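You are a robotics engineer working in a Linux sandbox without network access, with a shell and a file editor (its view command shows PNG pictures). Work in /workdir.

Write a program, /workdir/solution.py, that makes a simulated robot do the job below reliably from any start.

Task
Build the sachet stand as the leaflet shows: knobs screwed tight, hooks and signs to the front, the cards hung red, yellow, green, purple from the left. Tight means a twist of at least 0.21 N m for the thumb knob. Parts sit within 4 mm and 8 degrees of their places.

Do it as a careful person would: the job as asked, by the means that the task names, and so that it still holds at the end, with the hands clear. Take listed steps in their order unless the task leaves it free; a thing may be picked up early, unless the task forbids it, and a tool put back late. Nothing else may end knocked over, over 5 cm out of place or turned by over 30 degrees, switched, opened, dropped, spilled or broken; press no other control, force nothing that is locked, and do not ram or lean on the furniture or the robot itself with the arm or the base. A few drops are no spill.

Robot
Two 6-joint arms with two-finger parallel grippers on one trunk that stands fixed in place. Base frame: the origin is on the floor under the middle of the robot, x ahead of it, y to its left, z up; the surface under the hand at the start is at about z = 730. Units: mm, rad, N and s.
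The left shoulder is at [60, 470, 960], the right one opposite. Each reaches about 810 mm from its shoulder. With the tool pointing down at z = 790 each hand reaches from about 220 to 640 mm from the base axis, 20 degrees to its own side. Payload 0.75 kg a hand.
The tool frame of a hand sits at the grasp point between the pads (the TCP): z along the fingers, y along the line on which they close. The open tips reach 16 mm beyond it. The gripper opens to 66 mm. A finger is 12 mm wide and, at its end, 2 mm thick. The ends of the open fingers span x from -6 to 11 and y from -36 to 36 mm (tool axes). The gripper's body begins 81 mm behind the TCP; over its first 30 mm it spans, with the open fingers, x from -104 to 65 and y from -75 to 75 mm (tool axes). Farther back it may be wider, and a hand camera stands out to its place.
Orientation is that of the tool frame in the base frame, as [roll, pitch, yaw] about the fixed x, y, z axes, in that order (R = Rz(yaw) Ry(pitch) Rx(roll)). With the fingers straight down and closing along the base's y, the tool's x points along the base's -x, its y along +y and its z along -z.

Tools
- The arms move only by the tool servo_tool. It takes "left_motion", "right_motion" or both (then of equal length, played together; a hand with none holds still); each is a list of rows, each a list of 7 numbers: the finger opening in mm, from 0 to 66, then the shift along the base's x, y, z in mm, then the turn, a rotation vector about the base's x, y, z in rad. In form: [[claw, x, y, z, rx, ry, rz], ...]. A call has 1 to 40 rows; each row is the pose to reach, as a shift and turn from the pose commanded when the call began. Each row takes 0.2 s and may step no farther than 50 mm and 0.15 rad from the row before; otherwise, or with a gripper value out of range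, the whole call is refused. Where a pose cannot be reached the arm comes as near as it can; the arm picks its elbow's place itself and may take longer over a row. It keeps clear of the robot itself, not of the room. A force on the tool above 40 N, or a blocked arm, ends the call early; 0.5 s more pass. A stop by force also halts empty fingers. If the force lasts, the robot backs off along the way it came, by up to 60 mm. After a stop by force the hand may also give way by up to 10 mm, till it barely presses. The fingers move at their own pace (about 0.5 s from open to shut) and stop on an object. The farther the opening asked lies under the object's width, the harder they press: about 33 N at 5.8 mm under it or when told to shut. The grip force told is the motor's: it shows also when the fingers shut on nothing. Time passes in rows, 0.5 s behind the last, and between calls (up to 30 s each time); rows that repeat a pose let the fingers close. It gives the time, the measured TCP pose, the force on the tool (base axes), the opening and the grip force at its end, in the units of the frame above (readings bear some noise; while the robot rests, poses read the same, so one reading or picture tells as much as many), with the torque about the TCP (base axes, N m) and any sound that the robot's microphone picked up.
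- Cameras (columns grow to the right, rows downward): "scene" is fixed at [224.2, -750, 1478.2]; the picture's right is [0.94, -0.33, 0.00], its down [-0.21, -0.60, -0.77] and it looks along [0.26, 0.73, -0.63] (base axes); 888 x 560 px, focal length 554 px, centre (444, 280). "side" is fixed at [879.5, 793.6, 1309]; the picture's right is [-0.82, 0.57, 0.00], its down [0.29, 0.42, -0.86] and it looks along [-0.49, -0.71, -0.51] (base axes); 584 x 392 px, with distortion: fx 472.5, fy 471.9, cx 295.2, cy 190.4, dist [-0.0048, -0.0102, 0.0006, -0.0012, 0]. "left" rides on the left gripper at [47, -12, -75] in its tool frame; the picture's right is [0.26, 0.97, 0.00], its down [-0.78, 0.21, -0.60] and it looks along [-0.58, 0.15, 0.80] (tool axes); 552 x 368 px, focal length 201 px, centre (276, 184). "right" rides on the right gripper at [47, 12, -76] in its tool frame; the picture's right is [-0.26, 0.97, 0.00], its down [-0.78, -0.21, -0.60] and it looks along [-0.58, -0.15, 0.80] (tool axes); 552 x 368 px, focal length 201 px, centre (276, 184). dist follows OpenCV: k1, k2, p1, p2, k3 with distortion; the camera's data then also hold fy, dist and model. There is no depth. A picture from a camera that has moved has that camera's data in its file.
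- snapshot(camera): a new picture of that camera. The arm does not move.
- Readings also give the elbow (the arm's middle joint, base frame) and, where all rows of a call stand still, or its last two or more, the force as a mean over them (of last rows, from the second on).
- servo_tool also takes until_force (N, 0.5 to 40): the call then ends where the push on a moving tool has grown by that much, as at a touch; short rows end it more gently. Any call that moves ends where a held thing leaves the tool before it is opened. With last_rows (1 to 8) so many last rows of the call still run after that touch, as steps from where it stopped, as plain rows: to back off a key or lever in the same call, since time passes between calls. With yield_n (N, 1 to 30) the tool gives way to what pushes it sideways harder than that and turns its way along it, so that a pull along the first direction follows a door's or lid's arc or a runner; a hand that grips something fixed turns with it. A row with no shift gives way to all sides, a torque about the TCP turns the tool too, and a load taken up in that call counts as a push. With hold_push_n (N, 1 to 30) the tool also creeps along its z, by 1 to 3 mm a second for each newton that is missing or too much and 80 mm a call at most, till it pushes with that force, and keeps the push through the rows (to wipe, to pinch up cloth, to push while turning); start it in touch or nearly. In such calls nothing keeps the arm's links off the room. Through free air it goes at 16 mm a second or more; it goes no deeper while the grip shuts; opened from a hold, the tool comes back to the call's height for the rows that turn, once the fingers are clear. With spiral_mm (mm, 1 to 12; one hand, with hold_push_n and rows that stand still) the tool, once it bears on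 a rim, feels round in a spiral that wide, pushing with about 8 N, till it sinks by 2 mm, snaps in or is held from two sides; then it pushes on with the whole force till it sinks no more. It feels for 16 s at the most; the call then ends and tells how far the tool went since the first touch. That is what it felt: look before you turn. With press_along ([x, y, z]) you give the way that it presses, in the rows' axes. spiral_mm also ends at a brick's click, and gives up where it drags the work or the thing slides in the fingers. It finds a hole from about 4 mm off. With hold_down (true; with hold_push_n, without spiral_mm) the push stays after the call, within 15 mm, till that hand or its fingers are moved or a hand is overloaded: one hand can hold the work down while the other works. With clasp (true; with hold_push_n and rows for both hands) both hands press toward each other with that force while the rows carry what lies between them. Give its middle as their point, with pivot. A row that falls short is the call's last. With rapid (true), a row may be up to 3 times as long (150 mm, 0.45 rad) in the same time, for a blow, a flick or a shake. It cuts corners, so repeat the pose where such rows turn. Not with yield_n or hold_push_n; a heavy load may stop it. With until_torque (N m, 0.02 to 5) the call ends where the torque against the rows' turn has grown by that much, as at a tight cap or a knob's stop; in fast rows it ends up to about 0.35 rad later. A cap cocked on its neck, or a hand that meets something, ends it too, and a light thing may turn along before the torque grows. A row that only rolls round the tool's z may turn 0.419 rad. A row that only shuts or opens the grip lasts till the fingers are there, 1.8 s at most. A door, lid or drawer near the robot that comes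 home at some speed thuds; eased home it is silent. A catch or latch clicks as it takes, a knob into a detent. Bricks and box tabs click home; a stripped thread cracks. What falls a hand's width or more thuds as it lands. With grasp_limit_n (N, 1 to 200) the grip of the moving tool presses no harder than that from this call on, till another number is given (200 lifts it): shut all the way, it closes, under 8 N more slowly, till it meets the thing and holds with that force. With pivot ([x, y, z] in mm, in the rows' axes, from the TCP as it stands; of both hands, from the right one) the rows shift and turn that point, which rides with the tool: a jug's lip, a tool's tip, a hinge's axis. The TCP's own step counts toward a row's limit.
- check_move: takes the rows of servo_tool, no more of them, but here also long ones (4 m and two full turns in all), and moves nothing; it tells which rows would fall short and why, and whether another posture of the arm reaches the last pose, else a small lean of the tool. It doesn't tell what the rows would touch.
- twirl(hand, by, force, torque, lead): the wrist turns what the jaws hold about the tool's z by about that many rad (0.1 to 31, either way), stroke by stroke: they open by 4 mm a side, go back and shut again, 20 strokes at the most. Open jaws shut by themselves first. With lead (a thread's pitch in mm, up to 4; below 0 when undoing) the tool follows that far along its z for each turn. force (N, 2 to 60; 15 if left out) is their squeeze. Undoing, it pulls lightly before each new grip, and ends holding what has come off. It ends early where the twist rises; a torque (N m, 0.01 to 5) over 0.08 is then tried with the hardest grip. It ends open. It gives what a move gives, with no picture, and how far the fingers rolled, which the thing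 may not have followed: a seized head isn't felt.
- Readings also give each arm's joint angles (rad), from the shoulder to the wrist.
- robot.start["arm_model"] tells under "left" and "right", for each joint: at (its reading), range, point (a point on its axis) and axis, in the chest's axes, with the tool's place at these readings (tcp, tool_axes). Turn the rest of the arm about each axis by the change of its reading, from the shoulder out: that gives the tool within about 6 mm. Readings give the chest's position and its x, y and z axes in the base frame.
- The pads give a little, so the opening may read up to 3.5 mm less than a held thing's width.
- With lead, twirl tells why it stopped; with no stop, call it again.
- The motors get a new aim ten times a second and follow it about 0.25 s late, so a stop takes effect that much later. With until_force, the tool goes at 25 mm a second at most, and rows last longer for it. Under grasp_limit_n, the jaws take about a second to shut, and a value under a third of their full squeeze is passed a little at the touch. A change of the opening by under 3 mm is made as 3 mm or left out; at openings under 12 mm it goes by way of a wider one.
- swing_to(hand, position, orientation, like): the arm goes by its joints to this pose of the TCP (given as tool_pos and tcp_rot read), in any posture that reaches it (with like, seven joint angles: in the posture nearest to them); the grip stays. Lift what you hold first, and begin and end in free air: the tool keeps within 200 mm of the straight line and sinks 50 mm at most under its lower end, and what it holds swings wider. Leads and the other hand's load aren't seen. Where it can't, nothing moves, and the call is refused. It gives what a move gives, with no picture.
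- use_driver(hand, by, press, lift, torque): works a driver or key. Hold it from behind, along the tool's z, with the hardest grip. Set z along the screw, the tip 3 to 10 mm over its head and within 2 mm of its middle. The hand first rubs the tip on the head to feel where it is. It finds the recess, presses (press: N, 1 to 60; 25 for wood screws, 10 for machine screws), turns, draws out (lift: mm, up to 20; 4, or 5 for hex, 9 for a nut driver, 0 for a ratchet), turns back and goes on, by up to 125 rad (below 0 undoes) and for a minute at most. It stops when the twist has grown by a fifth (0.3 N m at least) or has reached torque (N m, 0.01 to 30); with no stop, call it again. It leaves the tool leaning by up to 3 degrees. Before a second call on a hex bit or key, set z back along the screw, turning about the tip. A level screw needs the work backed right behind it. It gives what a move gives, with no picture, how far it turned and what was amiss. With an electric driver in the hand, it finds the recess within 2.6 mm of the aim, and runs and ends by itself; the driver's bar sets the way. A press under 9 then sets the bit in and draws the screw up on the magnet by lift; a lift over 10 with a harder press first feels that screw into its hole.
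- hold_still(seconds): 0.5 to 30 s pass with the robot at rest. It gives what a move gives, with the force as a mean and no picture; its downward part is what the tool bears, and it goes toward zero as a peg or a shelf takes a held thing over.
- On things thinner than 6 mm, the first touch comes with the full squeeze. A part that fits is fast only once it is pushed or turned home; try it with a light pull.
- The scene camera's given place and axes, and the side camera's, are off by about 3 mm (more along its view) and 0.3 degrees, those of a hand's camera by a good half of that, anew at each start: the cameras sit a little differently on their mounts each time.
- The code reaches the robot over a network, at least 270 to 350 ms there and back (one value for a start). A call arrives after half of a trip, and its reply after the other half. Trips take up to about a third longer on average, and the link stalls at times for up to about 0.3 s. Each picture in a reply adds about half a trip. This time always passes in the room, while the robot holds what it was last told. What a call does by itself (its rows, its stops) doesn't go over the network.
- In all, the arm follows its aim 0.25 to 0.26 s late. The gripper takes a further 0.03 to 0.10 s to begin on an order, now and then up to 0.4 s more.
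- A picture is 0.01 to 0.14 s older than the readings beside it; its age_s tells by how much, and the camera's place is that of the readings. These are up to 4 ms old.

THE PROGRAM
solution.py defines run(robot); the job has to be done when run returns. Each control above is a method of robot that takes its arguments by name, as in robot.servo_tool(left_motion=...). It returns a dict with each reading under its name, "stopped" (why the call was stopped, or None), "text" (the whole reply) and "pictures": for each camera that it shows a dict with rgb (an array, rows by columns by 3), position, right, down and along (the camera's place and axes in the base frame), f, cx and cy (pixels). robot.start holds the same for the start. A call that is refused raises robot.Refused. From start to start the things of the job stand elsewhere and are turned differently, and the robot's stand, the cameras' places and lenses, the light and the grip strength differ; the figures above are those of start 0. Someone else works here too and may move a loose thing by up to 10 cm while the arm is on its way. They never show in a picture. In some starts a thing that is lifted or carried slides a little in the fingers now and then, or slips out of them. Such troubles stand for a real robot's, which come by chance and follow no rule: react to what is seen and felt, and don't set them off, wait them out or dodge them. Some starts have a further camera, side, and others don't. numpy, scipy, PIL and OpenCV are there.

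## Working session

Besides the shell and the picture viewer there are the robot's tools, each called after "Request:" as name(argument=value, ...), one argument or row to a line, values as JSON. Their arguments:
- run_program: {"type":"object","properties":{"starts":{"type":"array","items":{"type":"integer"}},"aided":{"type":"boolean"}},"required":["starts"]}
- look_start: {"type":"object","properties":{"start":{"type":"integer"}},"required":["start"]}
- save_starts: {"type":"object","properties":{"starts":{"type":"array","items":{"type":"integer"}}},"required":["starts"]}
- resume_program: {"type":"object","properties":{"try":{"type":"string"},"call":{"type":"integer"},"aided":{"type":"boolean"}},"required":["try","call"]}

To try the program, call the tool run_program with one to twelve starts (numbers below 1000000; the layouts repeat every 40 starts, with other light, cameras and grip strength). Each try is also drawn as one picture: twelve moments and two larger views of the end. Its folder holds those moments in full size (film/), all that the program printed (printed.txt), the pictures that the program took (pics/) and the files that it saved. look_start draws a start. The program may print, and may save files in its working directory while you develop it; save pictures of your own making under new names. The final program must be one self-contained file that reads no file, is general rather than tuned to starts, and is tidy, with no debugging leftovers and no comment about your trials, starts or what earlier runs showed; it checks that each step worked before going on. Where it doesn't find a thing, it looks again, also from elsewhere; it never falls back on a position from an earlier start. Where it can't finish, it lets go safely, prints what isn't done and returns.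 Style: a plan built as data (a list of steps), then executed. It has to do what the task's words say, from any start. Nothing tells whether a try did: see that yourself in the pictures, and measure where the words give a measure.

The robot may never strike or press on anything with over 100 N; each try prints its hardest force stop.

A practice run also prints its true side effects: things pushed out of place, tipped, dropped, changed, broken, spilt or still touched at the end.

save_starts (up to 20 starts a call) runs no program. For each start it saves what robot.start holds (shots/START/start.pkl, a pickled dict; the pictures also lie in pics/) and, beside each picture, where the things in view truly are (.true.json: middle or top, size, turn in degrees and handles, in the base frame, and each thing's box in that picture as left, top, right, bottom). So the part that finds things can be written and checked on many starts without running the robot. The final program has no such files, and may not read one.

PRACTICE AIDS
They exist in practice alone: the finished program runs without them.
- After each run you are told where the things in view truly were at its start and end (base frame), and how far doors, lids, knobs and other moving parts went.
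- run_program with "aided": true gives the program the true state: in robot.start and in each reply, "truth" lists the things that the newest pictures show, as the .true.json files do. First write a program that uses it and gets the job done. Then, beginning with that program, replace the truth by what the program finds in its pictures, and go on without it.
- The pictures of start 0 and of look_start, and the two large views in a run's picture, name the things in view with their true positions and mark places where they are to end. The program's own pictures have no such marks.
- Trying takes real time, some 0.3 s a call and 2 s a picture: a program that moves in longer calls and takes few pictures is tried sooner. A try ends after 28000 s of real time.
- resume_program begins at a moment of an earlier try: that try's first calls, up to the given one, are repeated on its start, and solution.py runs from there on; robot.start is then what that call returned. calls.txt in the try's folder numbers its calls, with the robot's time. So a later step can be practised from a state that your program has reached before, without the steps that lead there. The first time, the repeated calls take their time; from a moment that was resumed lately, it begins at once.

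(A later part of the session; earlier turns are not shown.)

View /workdir/v/a.png

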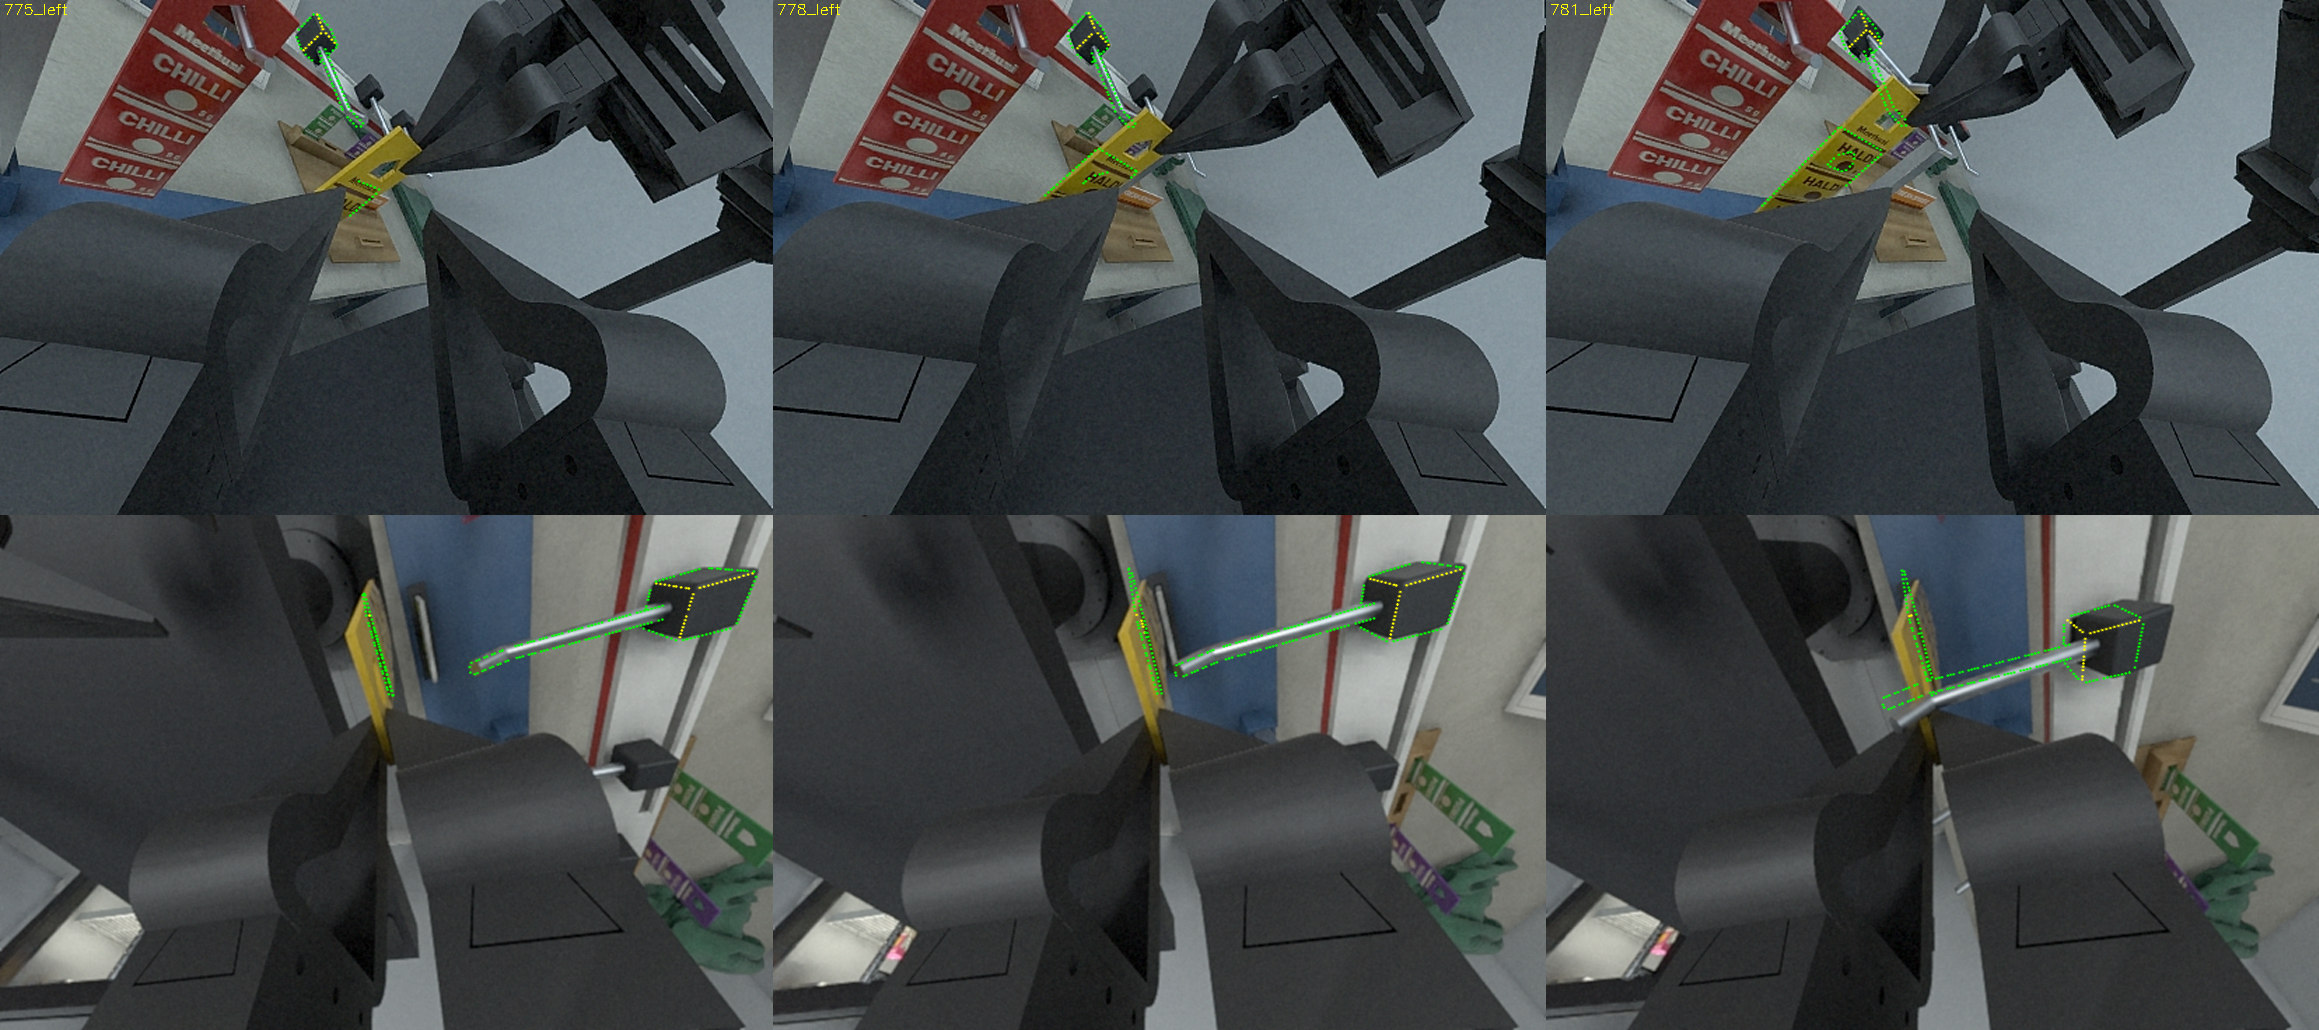

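```bash
cd /workdir; wc -l src/*.py; cat src/l_seat.py
```

```text
   102 src/a_maths.py
    76 src/b_kinematics.py
   144 src/c_shape.py
   130 src/d_parts.py
   118 src/e_picture.py
   351 src/f_estimate.py
   146 src/g_arm.py
   322 src/h_cell.py
   476 src/i_find.py
    80 src/j_hands.py
   252 src/k_foot.py
   302 src/l_seat.py
   174 src/m_ways.py
    44 src/n_bar.py
    94 src/o_knobs.py
    71 src/p_cards.py
   292 src/z_job.py
  3174 total


# ---------------------------------------------------------------- putting a held part into its seat

@dataclass
class Seat:
    """Where a part belongs on another, and how it finds its way in. Vectors are in the part's axes.

    The part comes down tilted so that its leading corner enters first, a little inside the hole. It is then rubbed
    toward that corner of the hole and from side to side until it drops in.
    """
    on: str
    place: np.ndarray
    depth: float
    corner: tuple = (0, 0, 0)
    tilt: tuple = (0, 0)
    inset: tuple = (0, 0)
    slide: tuple = (0, 0)
    rub: tuple = (3, 3)
    press: float = 4.0
    force: float = 7.0
    aim: float = 0.8
    dip: float = 1.5
    toll: float = 0.0
    play: tuple = (0.5, 1.5, 0.2, 1.5)
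    droop: float = 0.0
    care: tuple = (1, 1, 1)
    skill: str = "insert"

    def frame(self, estimate):
        return estimate.pose(self.on) @ self.place

    def shares(self, other):
        return self.on == other.on and np.allclose(self.place[:3, 3], other.place[:3, 3])

    def approach(self, height, tilted=1.0, inset=1.0):
        """The part's pose against its seated one, with its leading corner at that height above the rim."""
        toward = np.sign(self.corner[:2])
        R = turn(tilted * rad([-self.tilt[1] * toward[1], self.tilt[0] * toward[0], 0]))
        return pose(np.r_[-inset * toward * self.inset, self.depth + height] + self.corner - R @ self.corner, R)


CREEP = np.r_[0.6, 0.1, 0.6, rad([0.15, 1.2, 0.15])]
SLIDE = np.r_[4, 0.2, 4, rad([0.5, 7, 0.5])]
SINKING = np.r_[1.5, 0.2, 4.5, rad([0.5, 2.5, 0.5])]
PIVOTING = np.r_[2, 0.2, 2, rad([0.5, 9, 0.5])]
WELL_IN = 15.0


class Seating(FootWork):
    misses = 0

    def presume(self, name, seat):
        """Takes a part to rest in its seat, with no more doubt than its play there."""
        T = inv(self.pose(seat.on)) @ seat.frame(self.estimate) @ pose(R=Rx(rad(seat.droop)))
        self.estimate.put(name, seat.on, T, np.zeros(6))
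        self.estimate.loosen(name, spread(*seat.play), pose(seat.corner))

    def held_point(self, hand, point):
        arm = self.arms[hand]
        return apply(self.estimate.relative(arm.held, arm.tool), point)

    def offset(self, name, seat, end=1):
        """How far a part's leading corner, or the one at its other end, is from its place, in the part's axes."""
        corner = np.multiply(seat.corner, [end, 1, 1])
        return apply(inv(seat.frame(self.estimate)) @ self.pose(name), corner) - corner

    def swayed(self, hand, q, point, shift):
        """Readings at which the wrist alone has moved a point of the tool sideways."""
        J = jacobian(hand, q, apply(forward(hand, q), point))[[0, 1, 5], 3:] * [[1], [1], [60]]
        return q + np.r_[0, 0, 0, np.linalg.solve(J.T @ J + 400 * np.eye(3), J.T @ np.r_[shift[:2], 0])]

    def feel_in(self, hand, seat, vigour=1.0, error=(0, 0)):
        """Lands the part on the rim and rubs it about. Where the push takes the arm astray, a second rub makes up for it."""
        arm, frame, point = self.arms[hand], seat.frame(self.estimate), self.held_point(hand, seat.corner)
        toward, start = np.sign(seat.corner[:2]), self.offset(arm.held, seat)[2] - seat.depth
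        drop = lambda height: arm.solve(self.tool_for(hand, frame @ seat.approach(height)))
        path = [arm.q + drop(height) - drop(start) for height in np.linspace(start, min(start - 2, -seat.dip), 4)[1:]]
        path, landed, stray, share = path + path[-1:] * 2, path[-1], 0, np.linspace(0, 1, 21)[1:, None]
        spiral = vigour * np.sqrt(share) * np.hstack([np.cos(5 * np.pi * share), np.sin(5 * np.pi * share)]) * seat.rub
        shifts = np.vstack([toward * seat.slide * share + spiral, [toward * seat.slide] * 2])
        force = np.r_[0, 0, 0, 0.4, np.linspace(0.8, 1.2, len(shifts) + 1)] * seat.press
        for _ in range(2):
            path += [self.swayed(hand, landed, point, frame[:3, :2] @ (shift - stray)) for shift in shifts]
            self.urge(hand, path, np.outer(force[-len(path):], arm.pressing(point, -Z)))
            if self.sunk(hand, seat) > 3:
                return
            place, beyond = self.offset(arm.held, seat)[:2] - error, toward * np.subtract(seat.slide, seat.inset)
            path, stray = [], np.clip(place - np.clip(place, np.minimum(beyond, 0), np.maximum(beyond, 0)), -5, 5)

    def push_home(self, hand, seat, way, force, rock=1.5):
        """Brings the part upright over the middle of its seat, then pushes it down by that much, rocking a little."""
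        arm = self.arms[hand]
        now, sunk, count = arm.true_pose(), self.sunk(hand, seat), int(way / 3) + 1
        upright = self.tool_for(hand, seat.frame(self.estimate) @ seat.approach(-sunk, 0, 0))
        path = [arm.solve(between(now, upright, share, PAD)) for share in (0.5, 1, 1)]
        path += [arm.solve(shifted(upright, -Z * way * (i + 1) / count)) for i in range(count)]
        path += [self.swayed(hand, path[-1], PAD, shift) for shift in ring(0, 0, rock, 5)] + path[-1:]
        forces = np.r_[[0.5 * seat.press] * 3, np.linspace(seat.press, force, count), [force] * 6]
        self.urge(hand, path, np.outer(forces, arm.pressing(PAD, -Z)))

    def pads_on(self, name):
        return self.estimate.relative(self.estimate.frames[name].parent, name) @ pose(PAD)

    def call_witness(self, hand, seat):
        """Takes the idle hand's camera to where it tells most about how the held part stands to its seat."""
        arm, idle, estimate = self.arms[hand], self.arms[OTHER[hand]], self.estimate
        name, picture, point = arm.held, self.snap(hand), apply(self.pose(arm.held), seat.corner)
        seated = arm.boxes(arm.solve(self.tool_for(hand, seat.frame(estimate))), 50)
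        obstacles, names = {idle.hand: np.concatenate([self.obstacles(idle.hand), seated])}, {name, *self.near(seat.on, 200)}
        along = lambda way: [o for far in (160, 230, 300) for o in self.outlooks(idle.hand, point, far, way, far / 20)]
        outlooks = [self.easiest(along(way), obstacles) for way in slants((35, 55, 75), 30)]
        before, posture, options = estimate.save(), (idle.q, idle.load), []
        estimate.loosen(name, SLIDE, self.pads_on(name))
        estimate.P = prior = estimate.forecast(picture, names) + 0.05 * estimate.P
        picture.name = idle.hand
        for outlook in filter(lambda outlook: outlook.hand, outlooks):
            idle.q, estimate.P = idle.solve(outlook.pose), prior
            idle.load = gravity_load(idle.hand, idle.q)
            estimate.P = estimate.forecast(self.masked(picture), names)
            axes, doubt = self.pose(name)[:3, :3] * seat.care, estimate.doubt(name, seat.on, seat.corner)[:3, :3]
            options.append((np.sqrt(np.trace(axes.T @ doubt @ axes)) + 0.012 * outlook.cost, outlook.pose))
        estimate.restore(before)
        (idle.q, idle.load), self.witness = posture, ()
        for _, T in sorted(options, key=cost_of)[:3]:
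            with suppress(NoWay):
                self.travel(idle.hand, T)
                self.witness = (idle.hand,)
                return

    def moved_in(self, hand):
        """The move that would put a held part back to where it was in the fingers when they closed."""
        arm = self.arms[hand]
        return inv(self.estimate.relative(arm.held, arm.tool)) @ arm.taken

    def turned_in(self, hand):
        return norm(rotvec(self.moved_in(hand)[:3, :3])) > rad(18)

    def slides(self, hand, carried, pushed):
        """How a part may have moved in the fingers: any way, not after all, down when carried, up or round when pushed."""
        pads, down, undone = self.pads_on(self.arms[hand].held), -self.arms[hand].true_pose()[2, :3], self.moved_in(hand)
        plumb = pads @ pose(R=Ry(np.arctan2(down[0], down[2])))
        keen = self.misses > 1
        yield Suspicion(SLIDE, pads, margin=0.05 if keen else 0.1)
        if norm(apply(undone, pads[:3, 3]) - pads[:3, 3]) > 6 or self.turned_in(hand):
            yield Suspicion(2 * CREEP, pads, undone, 0.02 if keen else 0.06)
        if carried:
            yield Suspicion(SINKING, plumb, pose(10 * plumb[:3, 2]), 0.02 if keen else 0.06)
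        for height in np.arange(pushed, WELL_IN - 2.5, -13):
            yield Suspicion(SLIDE, plumb, pose(-height * plumb[:3, 2]), 0.08)
        if pushed or carried and self.misses:
            yield from (Suspicion(PIVOTING, pads, pads @ pose(R=Ry(rad(angle))) @ inv(pads), 0.14) for angle in (-33, 33))

    def watch(self, hand, marks, cameras=(), carried=False, pushed=0.0):
        """Looks at the surroundings of a held part, then at the part; tells how well the hands' pictures bear it out."""
        name = self.arms[hand].held
        pictures = [self.snap(camera) for camera in (*self.witness, hand, *cameras) if camera in self.grey]
        marks, close = [n for n in marks if n != name], pictures[:len(self.witness) + 1]
        if marks and (carried or pushed):
            self.suspect(close, self.lineage(marks[0])[0], [Suspicion(NUDGE)])
        fits = [self.look(picture.name, marks, picture) for picture in pictures]
        shares = [fit.share for fit in fits if sum(fit.counts.values()) > 150]
        if shares and max(shares) < 0.45:
            raise Lost(marks[0])
        self.estimate.loosen(name, CREEP, self.pads_on(name))
        self.suspect(close, name, list(self.slides(hand, carried, pushed)))
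        for picture in pictures:
            self.look(picture.name, [name], picture)
        return self.borne_out(name, close)

    def hover(self, hand, seat, height, marks, error=(0, 0)):
        """Holds the part just above the rim, as well aimed as the joints allow."""
        arm = self.arms[hand]
        for first in (True, False, False):
            self.watch(hand, marks, ("scene", "side") * (first and not self.witness), first)
            goal = self.tool_for(hand, seat.frame(self.estimate) @ seat.approach(height) @ pose((*error, 0)))
            if norm(difference(arm.true_pose(), goal)[1]) > rad(22):
                raise Trouble(f"the {arm.held} has turned in the fingers")
            point, within = self.held_point(hand, seat.corner), tolerance(seat.aim, 2.5, 0.9)
            if arm.fewest_joints(goal, point, within)[1] < 1.4:
                return
            self.settle(hand, goal, within, point, 3)

    def sunk(self, hand, seat):
        return seat.depth - self.offset(self.arms[hand].held, seat)[2]

    def lift(self, hand, snug, beyond=12.0):
        """Raises the held part; while it is still snug in a seat, in short pulls, so that it does not wedge."""
        arm = self.arms[hand]
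        start, last, rock, up = arm.true_pose(), -9.0, 1.0, self.pose(arm.held)[:3, 2]
        up = up if snug and angle_between(up, Z) < 6 else Z
        for _ in range(int(snug / 12) + 8):
            risen = arm.true_pose()[2, 3] - start[2, 3]
            if risen > snug - 4:
                if risen < snug + beyond - 6:
                    clear = self.line(hand, shifted(start, max(snug + 6, risen + 6) * up), 8)
                    far = arm.solve(within_reach(hand, shifted(start, max(snug + beyond, risen + 12) * up), 600))
                    self.follow(hand, clear + [far] * bool(joint_room(far) > 0))
                return
            rock, last = (1.0 if risen > last + 3 else min(rock + 1.5, 6)), risen
            path = self.line(hand, shifted(start, (risen + (14 if rock == 1 else 8)) * up), 4)
            path += path[-1:] * 4 * (rock > 1)
            path = [self.swayed(hand, q, PAD, shift) for q, shift in zip(path, ring(0, 0, rock, len(path)))] + path[-1:]
            self.urge(hand, path, arm.pressing(PAD, (0.5 + rock) * Z))
        self.rest(hand)
        raise Stuck(f"the {arm.held} is stuck")

    def headroom(self, hand, seat):
        """How deep the held part can go before the back of the hand meets something; None if that is not well in."""
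        arm, obstacles = self.arms[hand], self.obstacles(hand, [OTHER[hand]])
        for depth in np.arange(seat.depth, min(seat.depth, WELL_IN) - 1, -4.5):
            q = arm.solve(self.tool_for(hand, seat.frame(self.estimate) @ seat.approach(-depth, 0, 0)))
            if separation(arm.boxes(q, arm.gap)[2 * len(FINGER):len(SLACK)], obstacles).min() > -2:
                return depth
        return None

    def press_in(self, hand, seat, depth):
        """Pushes a part that has found its seat that far in; tells whether it got there."""
        slow = 0
        while slow < (3 if self.sunk(hand, seat) > 5 else 1) and self.sunk(hand, seat) > 0.5:
            before = self.sunk(hand, seat)
            way = np.clip(depth - before, 1, 4 if slow else 5 if before < 4 else 8 if before < 20 else 14)
            self.push_home(hand, seat, way, seat.force, 1.5 + 1.5 * slow)
            if self.sunk(hand, seat) > depth - 2.5:
                return True
            slow = slow + 1 if self.sunk(hand, seat) < before + 2.5 else 0
        return False

    def press_and_watch(self, hand, seat, depth, marks):
        """Presses a part in and sees where it has got to, for it may slide back in the fingers instead."""
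        if not self.press_in(hand, seat, depth) and self.sunk(hand, seat) < WELL_IN:
            return False
        self.rest(hand)
        return self.watch(hand, marks, pushed=self.sunk(hand, seat)) > -0.5 * (1 + self.misses)

    def is_home(self, name, seat):
        """Tells whether a part stands upright in its seat, at the bottom or so well in that its weight does the rest."""
        offset, tilt = self.offset(name, seat), angle_between(self.pose(name)[:3, 2], seat.frame(self.estimate)[:3, 2])
        highest, spare = max(offset[2], self.offset(name, seat, -1)[2] - 1), max(seat.depth - WELL_IN, 0)
        return -5 - spare / 5 < highest < max(min(4, 0.6 * seat.depth), spare) and norm(offset[:2]) < 6 and tilt < 10

    def drive_home(self, hand, seat, depth, marks):
        """A deep seat is entered in two goes, unless the part has dropped into it by itself."""
        if self.sunk(hand, seat) < 8 and seat.depth > WELL_IN:
            if not self.press_and_watch(hand, seat, WELL_IN, marks) or self.sunk(hand, seat) < 8:
                return False
        return self.press_and_watch(hand, seat, depth, marks) and self.is_home(self.arms[hand].held, seat)

    def miss(self, hand, seat):
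        """A part that has missed its seat was not where it was taken to be, or the seat was not."""
        name = self.arms[hand].held
        self.misses += 1
        self.estimate.loosen(name, 2 * CREEP, self.pads_on(name))
        self.estimate.loosen(self.lineage(seat.on)[0], 0.5 * NUDGE)

    def insert(self, hand, seat):
        """Puts the held part into its seat, or lifts it out and tries again, aiming ever wider round the seat."""
        self.travel(hand, self.tool_for(hand, seat.frame(self.estimate) @ seat.approach(20)))
        self.call_witness(hand, seat)
        name, marks = self.arms[hand].held, self.near(seat.on, 200)
        for _ in range(6):
            error = np.clip(self.misses - 1, 0, 8) ** 0.5 * np.array([np.cos(2.4 * self.misses), np.sin(2.4 * self.misses)])
            self.hover(hand, seat, 5, marks, error)
            depth = self.headroom(hand, seat)
            if depth is None:
                raise Trouble(f"the hand has no room to put the {name} in")
            self.feel_in(hand, seat, 1 + 0.4 * min(self.misses, 3), error)
            if self.drive_home(hand, seat, depth, marks):
                return
            self.lift(hand, self.sunk(hand, seat))
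            self.miss(hand, seat)
        raise Trouble(f"the {name} does not go in")

    def set_down(self, hand, seat):
        """Lowers the held part onto a flat place until it bears on it."""
        arm = self.arms[hand]
        self.travel(hand, self.tool_for(hand, seat.frame(self.estimate) @ seat.approach(20)))
        self.watch(hand, self.near(arm.held), ("scene", "side"), True)
        self.urge(hand, self.line(hand, self.tool_for(hand, seat.frame(self.estimate) @ seat.approach(-2)), 4))
        self.rest(hand)

    def sits(self, name, seat):
        """Its depth tells whether a part sits in its seat; pictures are less sure of its place across."""
        offsets = np.abs([self.offset(name, seat, end) for end in (1, -1)])
        return bool(np.all(offsets < [7, 7, 3.5] + 2 * spread(*seat.play)[:3]))

    def let_go(self, hand, seat):
        """Leaves the held part in its seat, and sees that it sits there."""
        self.fingers(hand, min(self.arms[hand].gap + 17, 66))
        name = self.release(hand, seat.on)
        self.presume(name, seat)
        self.back_off(hand, name)
        pictures = [self.snap(camera) for camera in (hand, *self.witness)]
        for picture in pictures:
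            self.look(picture.name, self.near(name, 200)[1:], picture)
        self.verify(pictures, name, [name], spread(4, 5))
        self.witness, self.misses = (), 0
        if not self.sits(name, seat):
            raise Trouble(f"the {name} does not sit in its place")
        self.presume(name, seat)
        for picture in pictures:
            self.look(picture.name, [name], picture)
```

```bash
cd /workdir; cat src/p_cards.py; cat src/z_job.py
```

```text
# ---------------------------------------------------------------- the cards

TIP_Y, HANG_Y, HANGING, THREADING = WIRE[2, 1], -36.0, 137.7, 128.0


class Wire(Seat):
    """A card's seat on a hook: it hangs plumb, halfway along the wire."""

    def frame(self, estimate):
        hole = apply(estimate.pose(self.on), self.place[:3, 3])
        return flat(*hole[:2], hole[2] - HANGING, yaw_of(estimate.pose("bar")))

    def approach(self, height, *_):
        return pose((0, TIP_Y - HANG_Y - height - 6, WIRE[2, 2] - WIRE[1, 2] + HANGING - THREADING))


def card_seat(hook, y=HANG_Y):
    place = pose((0, y, np.interp(y, WIRE[::-1, 1], WIRE[::-1, 2])))
    return Wire(hook, place, 0, (0, 0, HANGING), play=(3, 2, 1, 6), care=(1, 0.2, 1), skill="hang")


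class CardWork(KnobWork):
    def on_wire(self, hand, hook, y, rise=HANGING - THREADING):
        """The tool's pose with the held card at that place along a hook's wire, raised so that the wire is in mid hole."""
        return self.tool_for(hand, shifted(card_seat(hook, y).frame(self.estimate), rise * Z))

    def along_wire(self, name, hook):
        return apply(self.estimate.relative(name, hook), (0, 0, THREADING))[1]

    def run_along(self, hand, hook, end):
        """Moves the held card along the wire, to that place."""
        start = self.along_wire(self.arms[hand].held, hook)
        places = np.linspace(start, end, int(abs(end - start) / 4.5) + 2)
        self.follow(hand, [self.arms[hand].solve(self.on_wire(hand, hook, y)) for y in places[int(end > start):]])

    def threaded(self, hand, hook):
        """How far the wire has gone through the held card. A card that misses it bends the arm and tips the stand back."""
        before = self.estimate.save()
        self.estimate.loosen("bar", [0, 0, 0, rad(2.5), 0, 0], pose(-POST_LENGTH * Z))
        for camera in (*(self.witness or ["scene"]), hand):
            self.look(camera, self.company("bar"))
        way = self.along_wire(self.arms[hand].held, hook) - TIP_Y
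        self.estimate.restore(before)
        return way

    def hang(self, hand, seat):
        """Runs the card's hole along the wire from its tip, then lowers the card till it all but hangs."""
        arm, hook, marks = self.arms[hand], seat.on, self.near(seat.on, 200)
        self.travel(hand, self.on_wire(hand, hook, TIP_Y - 28))
        self.call_witness(hand, seat)
        self.watch(hand, marks, () if self.witness else ("scene", "side"), True)
        self.slide(hand, self.on_wire(hand, hook, TIP_Y - 10), 6)
        for _ in range(3):
            self.watch(hand, marks, (), self.misses > 0)
            goal, point = self.on_wire(hand, hook, TIP_Y - 10), self.held_point(hand, (0, 0, THREADING))
            within = tolerance(1.8, 4, 3, axis=self.pose("bar")[:3, 1])
            if arm.fewest_joints(goal, point, within)[1] < 1.3:
                break
            self.settle(hand, goal, within, point, 3)
        self.run_along(hand, hook, TIP_Y + 16)
        if self.threaded(hand, hook) > 7:
            self.run_along(hand, hook, HANG_Y)
            return self.slide(hand, self.on_wire(hand, hook, HANG_Y, 4), 3)
        self.unhang(hand, hook)
        self.miss(hand, seat)
        raise Trouble("the wire has missed the card's hole")

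    def unhang(self, hand, hook):
        self.run_along(hand, hook, TIP_Y - 28)


# ---------------------------------------------------------------- the job

LEFT, RIGHT = 0, 1


@dataclass
class Errand:
    """A part on its way: the hand and the grip that carry it, and the seat that it goes to next."""
    name: str
    hand: str
    grip: int
    seat: Seat
    tries: int = 0
    delivered: bool = False


class Job(CardWork):
    def __init__(self, robot):
        super().__init__(robot)
        self.fitted, self.seats, self.shunned, self.errand = {}, {}, [], None

    def spare(self, kind):
        return [n for n in self.things() if kind_of(n) == kind and n not in self.fitted.values()]

    def unsettle(self):
        """Whatever was touched may have given way a little: the frame sways in its sockets, the hooks in their holes."""
        for name, seat in self.seats.items():
            if kind_of(name) == "hook":
                self.presume(name, seat)
        for name in BASES:
            self.estimate.loosen(name, spread(0.5, 0, 0, 0.15))
        if "bar" in self.fitted:
            self.estimate.loosen("bar", spread(1.5, 0.1, 0.1, 0.3))
            for side in (LEFT, RIGHT):
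                self.estimate.loosen(self.fitted["post", side], spread(0, 0.4, 0, 0), pose(POST_LENGTH * Z))

    def hook_under(self, name):
        parent = self.estimate.frames[name].parent
        return parent if parent and kind_of(parent) == "hook" else None

    def freed(self, name):
        """The pose in which a part has come free of where it is."""
        if self.hook_under(name):
            return self.pose(name) @ card_seat(self.hook_under(name)).approach(22)
        return shifted(self.pose(name), (KINDS[kind_of(name)].snug + 8) * Z)

    def pick_up(self, names, goals, relays):
        """Takes the part that has the easiest way."""
        names = [self.errand.name] if self.errand else names
        ways = {n: self.way_for(n, self.freed(n), goals, relays, self.shunned) for n in names}
        name = min(ways, key=lambda n: ways[n][0])
        if ways[name][0] == np.inf:
            raise NoWay(f"no hand can take the {name} to its place")
        (hand, number, seat), kind, hook = ways[name][1][0], KINDS[kind_of(name)], self.hook_under(name)
        self.errand = Errand(name, hand, number, seat)
        self.shunned.append((name, hand, number))
        self.park(OTHER[hand])
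        self.unsettle()
        home = Seat(self.estimate.frames[name].parent, self.estimate.frames[name].base, kind.snug)
        self.take(hand, name, kind.grips[number])
        try:
            self.unhang(hand, hook) if hook else self.lift(hand, kind.snug, 25)
        except Stuck:
            self.let_go(hand, home)
            raise
        if name == "bar":
            self.watch(hand, [], ("scene", "side"))

    def handiest(self, hand, seats):
        """The seat that suits the arm best with the part as it is held, if any does."""
        arm, obstacles = self.arms[hand], self.obstacles(hand, [OTHER[hand]])
        seats = [seat for seat in seats if self.headroom(hand, seat) is not None]
        tools = lambda seat: [self.tool_for(hand, seat.frame(self.estimate) @ seat.approach(height)) for height in (10, 24)]
        strains = [seat.toll + sum(self.strain(hand, T, arm.gap + 16, obstacles) for T in tools(seat)) for seat in seats]
        return seats[int(np.argmin(strains))] if min(strains, default=np.inf) < np.inf else None

    def resting_places(self, name, attitudes):
        return [seat for attitude in attitudes for seat in self.free_places(name, attitude, 50)]

    def reconsider(self, errand, seats):
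        """A part that will not go into its seat is tried another way round, then in another seat, then laid down.

        From either of those places it is taken anew, with another grip.
        """
        choices = [[errand.seat, *filter(errand.seat.shares, seats)],
                   [seat for seat in seats if not seat.shares(errand.seat)],
                   self.resting_places(errand.name, KINDS[kind_of(errand.name)].attitudes)]
        first = (errand.tries - 2 + self.turned_in(errand.hand)) % 3
        seat = next(filter(None, (self.handiest(errand.hand, some) for some in choices[first:] + choices[:first])), None)
        if seat and not seat.shares(errand.seat):
            self.shunned += [(errand.name, errand.hand, errand.grip)] * 2
        errand.seat = seat or errand.seat
        self.park(OTHER[errand.hand])

    def bring(self, role, names, goals, relays):
        """Takes one of these parts to one of the goals. It goes on from wherever an earlier attempt left the part."""
        if ("post", RIGHT) not in self.fitted and self.displaced():
            self.bring_foot()
        for _ in range(6):
            if len(self.free_hands()) == 2:
                if self.errand and self.errand.delivered and self.still_seated(self.errand.name, self.errand.seat):
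                    return self.tick_off(role)
                self.pick_up(names, goals, relays)
            errand = self.errand
            errand.tries += 1
            if errand.tries > 1:
                self.reconsider(errand, relays(errand.name) + goals)
            self.unsettle()
            getattr(self, errand.seat.skill)(errand.hand, errand.seat)
            errand.delivered = any(map(errand.seat.shares, goals))
            self.let_go(errand.hand, errand.seat)
            if errand.delivered:
                return self.tick_off(role)
        raise Trouble(f"the {self.errand.name} does not get to its place")

    def still_seated(self, name, seat):
        """Takes another look at a part that did not seem to sit in its seat; only clear evidence counts against it."""
        if self.refound != name:
            self.refind(name)
        found, evidence, sits = self.estimate.save(), self.borne_out(name, self.views), self.sits(name, seat)
        self.presume(name, seat)
        if sits or self.borne_out(name, self.views) > max(evidence - 1.5, 0.6 * evidence):
            return True
        self.estimate.restore(found)
        return False

    def tick_off(self, role):
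        name, seat = self.errand.name, self.errand.seat
        self.fitted[role], self.seats[name], self.errand, self.shunned, self.misses = name, seat, None, [], 0

    def vacant(self, seats):
        """Those of the seats that hold no part."""
        parts = np.array([self.pose(n)[:3, 3] for n in self.things() if n not in BASES])
        return [seat for seat in seats if norm(parts - seat.frame(self.estimate)[:3, 3], axis=1).min() > 14]

    def fit_sign(self, name):
        goals = [SIGN_SEATS[name]]
        self.bring(name, [name], goals, lambda name: self.vacant(rack_seats(goals, SIGN_RACKS[name], 14)))

    def fit_post(self, side):
        goals = socket_seats(side)
        relays = (socket_seats(LEFT) if side == RIGHT else []) + rack_seats(goals, POST_RACK, 35)
        self.bring(("post", side), self.spare("post"), goals, lambda name: self.vacant(relays))

    def fit_bar(self):
        self.bring("bar", ["bar"], [stud_seat(SOCKETS[RIGHT][0])], self.free_places)
        for side in (LEFT, RIGHT):
            post = self.fitted["post", side]
            R = self.estimate.relative(post, "bar")[:3, :3]
            self.estimate.put(post, "bar", pose((SOCKETS[side][0], 0, 0), R) @ pose(-POST_LENGTH * Z), np.zeros(6))
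            self.estimate.loosen(post, spread(0.4, 0.8, 0.2, 1.5), pose(POST_LENGTH * Z))

    def fit_knob(self, side):
        goals = knob_seats(self.fitted["post", side])
        self.bring(("knob", side), self.spare("knob"), goals, lambda name: self.vacant(KNOB_PERCHES))

    def tighten(self, side):
        self.unsettle()
        self.screw(self.fitted["knob", side])

    def fit_hook(self, number):
        *holes, goal = [hole_seat("bar", x, HOOK_Y, BAR_THICKNESS) for x in HOOK_HOLES[:number + 1]]
        holes += [hole_seat("left tray", *guess.base[:3, 3]) for guess in HOOK_RACK]
        self.bring(("hook", number), self.spare("hook"), [goal], lambda name: self.vacant(holes) + self.side_places(name))

    def side_places(self, name):
        """Other places for a hook that lies on its side or its back."""
        up = self.pose(name)[2, :3]
        return [seat for attitude in LYING if attitude[2] @ up > 0.7 for seat in self.free_places(name, attitude)]

    def fit_card(self, number):
        goal, *hooks = [card_seat(self.fitted["hook", n]) for n in range(number, 4)]
        self.bring(("card", number), [COLOURS[number] + " card"], [goal], lambda name: self.vacant(hooks))

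    def inspect(self):
        """Looks the stand over for parts that have left their seats."""
        self.unsettle()
        self.look_afresh()
        middle = apply(self.pose("bar"), (0, -20, -40))
        self.view(middle, 300, [self.view(middle, 300, (), HANDS, X - Z)], HANDS, X - Z)
        loose = {name: seat for name, seat in self.seats.items() if kind_of(name) in ("plate", "hook", "card", "header")}
        for name, seat in loose.items():
            self.presume(name, seat)
        for name in [name for name in loose if self.borne_out(name, self.views) < 0]:
            if not self.still_seated(name, loose[name]):
                raise Trouble(f"the {name} has left its place")

    def clear_hands(self):
        for hand in HANDS:
            self.park(hand)

    def withdraw(self, hand):
        """Takes the strain off a hand and draws it back from whatever it is near."""
        arm = self.arms[hand]
        self.rest(hand)
        if not arm.held and arm.opening == 0:
            self.fingers(hand, float(np.clip(arm.gap + 16, 20, 66)))
        for _ in range(3 if arm.held == "bar" else 1):
            if self.clearance(hand, [arm.q], self.obstacles(hand))[0] > 12:
                return
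            if not arm.held:
                self.slide(hand, within_reach(hand, backed(arm.true_pose(), 40), 600))
            elif kind_of(arm.held) == "card":
                self.slide(hand, shifted(arm.true_pose(), -45 * self.pose(arm.held)[:3, 1]))
            else:
                self.lift(hand, KINDS[kind_of(arm.held)].snug)

    def recover(self, trouble):
        for hand in HANDS:
            self.withdraw(hand)
        self.witness = ()
        for name in set(BASES) & set(self.things()):
            self.estimate.loosen(name, NUDGE)
        self.look_afresh()
        if isinstance(trouble, Lost):
            self.refind(trouble.name)
        if isinstance(trouble, NoWay) and self.displaced():
            with suppress(NoWay):
                self.bring_foot()

    def put_aside(self, hand):
        """Lays the held part down on the free place, and in the way, that suit the arm best."""
        name = self.arms[hand].held
        if name:
            seats = self.resting_places(name, [LEVEL, *LYING])
            height = lambda seat: apply(seat.place, middle_of(name))[2]
            seat = self.handiest(hand, [replace(seat, toll=seat.toll + height(seat)) for seat in seats])
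            if seat:
                self.set_down(hand, seat)
                self.fingers(hand, min(self.arms[hand].gap + 16, 66))
                self.release(hand, None)
                self.back_off(hand, name)

    def stand_down(self):
        """Lets go and takes the hands clear, as far as that can be done."""
        for action, hand in product((self.withdraw, self.put_aside) * 3 + (self.park,), HANDS):
            with suppress(Trouble, self.robot.Refused):
                action(hand)

    def carry_out(self, step):
        """Tries a step until it has worked; tells whether it has."""
        trouble = None
        for _ in range(step.attempts):
            try:
                if trouble:
                    self.recover(trouble)
                self.roll_call(self.snap("scene"))
                step.action(self, *step.arguments)
                return True
            except (Trouble, self.robot.Refused) as error:
                trouble = error
                print(f"{step.title}: {error}")
        return False


@dataclass
class Step:
    title: str
    action: callable
    arguments: tuple = ()
    attempts: int = 12


SIDES = {"right": RIGHT, "left": LEFT}
PLAN = [
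    Step("find the trays and the foot", Job.find_bases),
    Step("find the parts on the right tray", Job.survey_right_tray),
    Step("find the parts on the left tray", Job.survey_left_tray),
    Step("bring the foot within reach", Job.bring_foot),
    Step("put the price plate into its holder", Job.fit_sign, ("plate",)),
    *(Step(f"stand the {word} post in its socket", Job.fit_post, (side,)) for word, side in SIDES.items()),
    Step("lay the cross bar on the posts", Job.fit_bar),
    *(step for word, side in SIDES.items() for step in (Step(f"set the {word} knob on its stud", Job.fit_knob, (side,)),
                                                        Step(f"screw the {word} knob tight", Job.tighten, (side,)))),
    *(Step(f"put a hook into hole {number + 1}", Job.fit_hook, (number,)) for number in (3, 2, 1, 0)),
    *(Step(f"hang the {colour} card", Job.fit_card, (number,)) for number, colour in enumerate(COLOURS)),
    Step("put the header into the bar's slot", Job.fit_sign, ("header",)),
    Step("see that all parts have kept their places", Job.inspect, attempts=2),
    Step("take the hands clear", Job.clear_hands)]


def run(robot):
    job, steps = Job(robot), list(PLAN)
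    while steps and job.carry_out(steps[0]):
        steps.pop(0)
    if steps:
        job.stand_down()
        print("Not done:", "; ".join(step.title for step in steps))
    else:
        print("The stand is built.")
```

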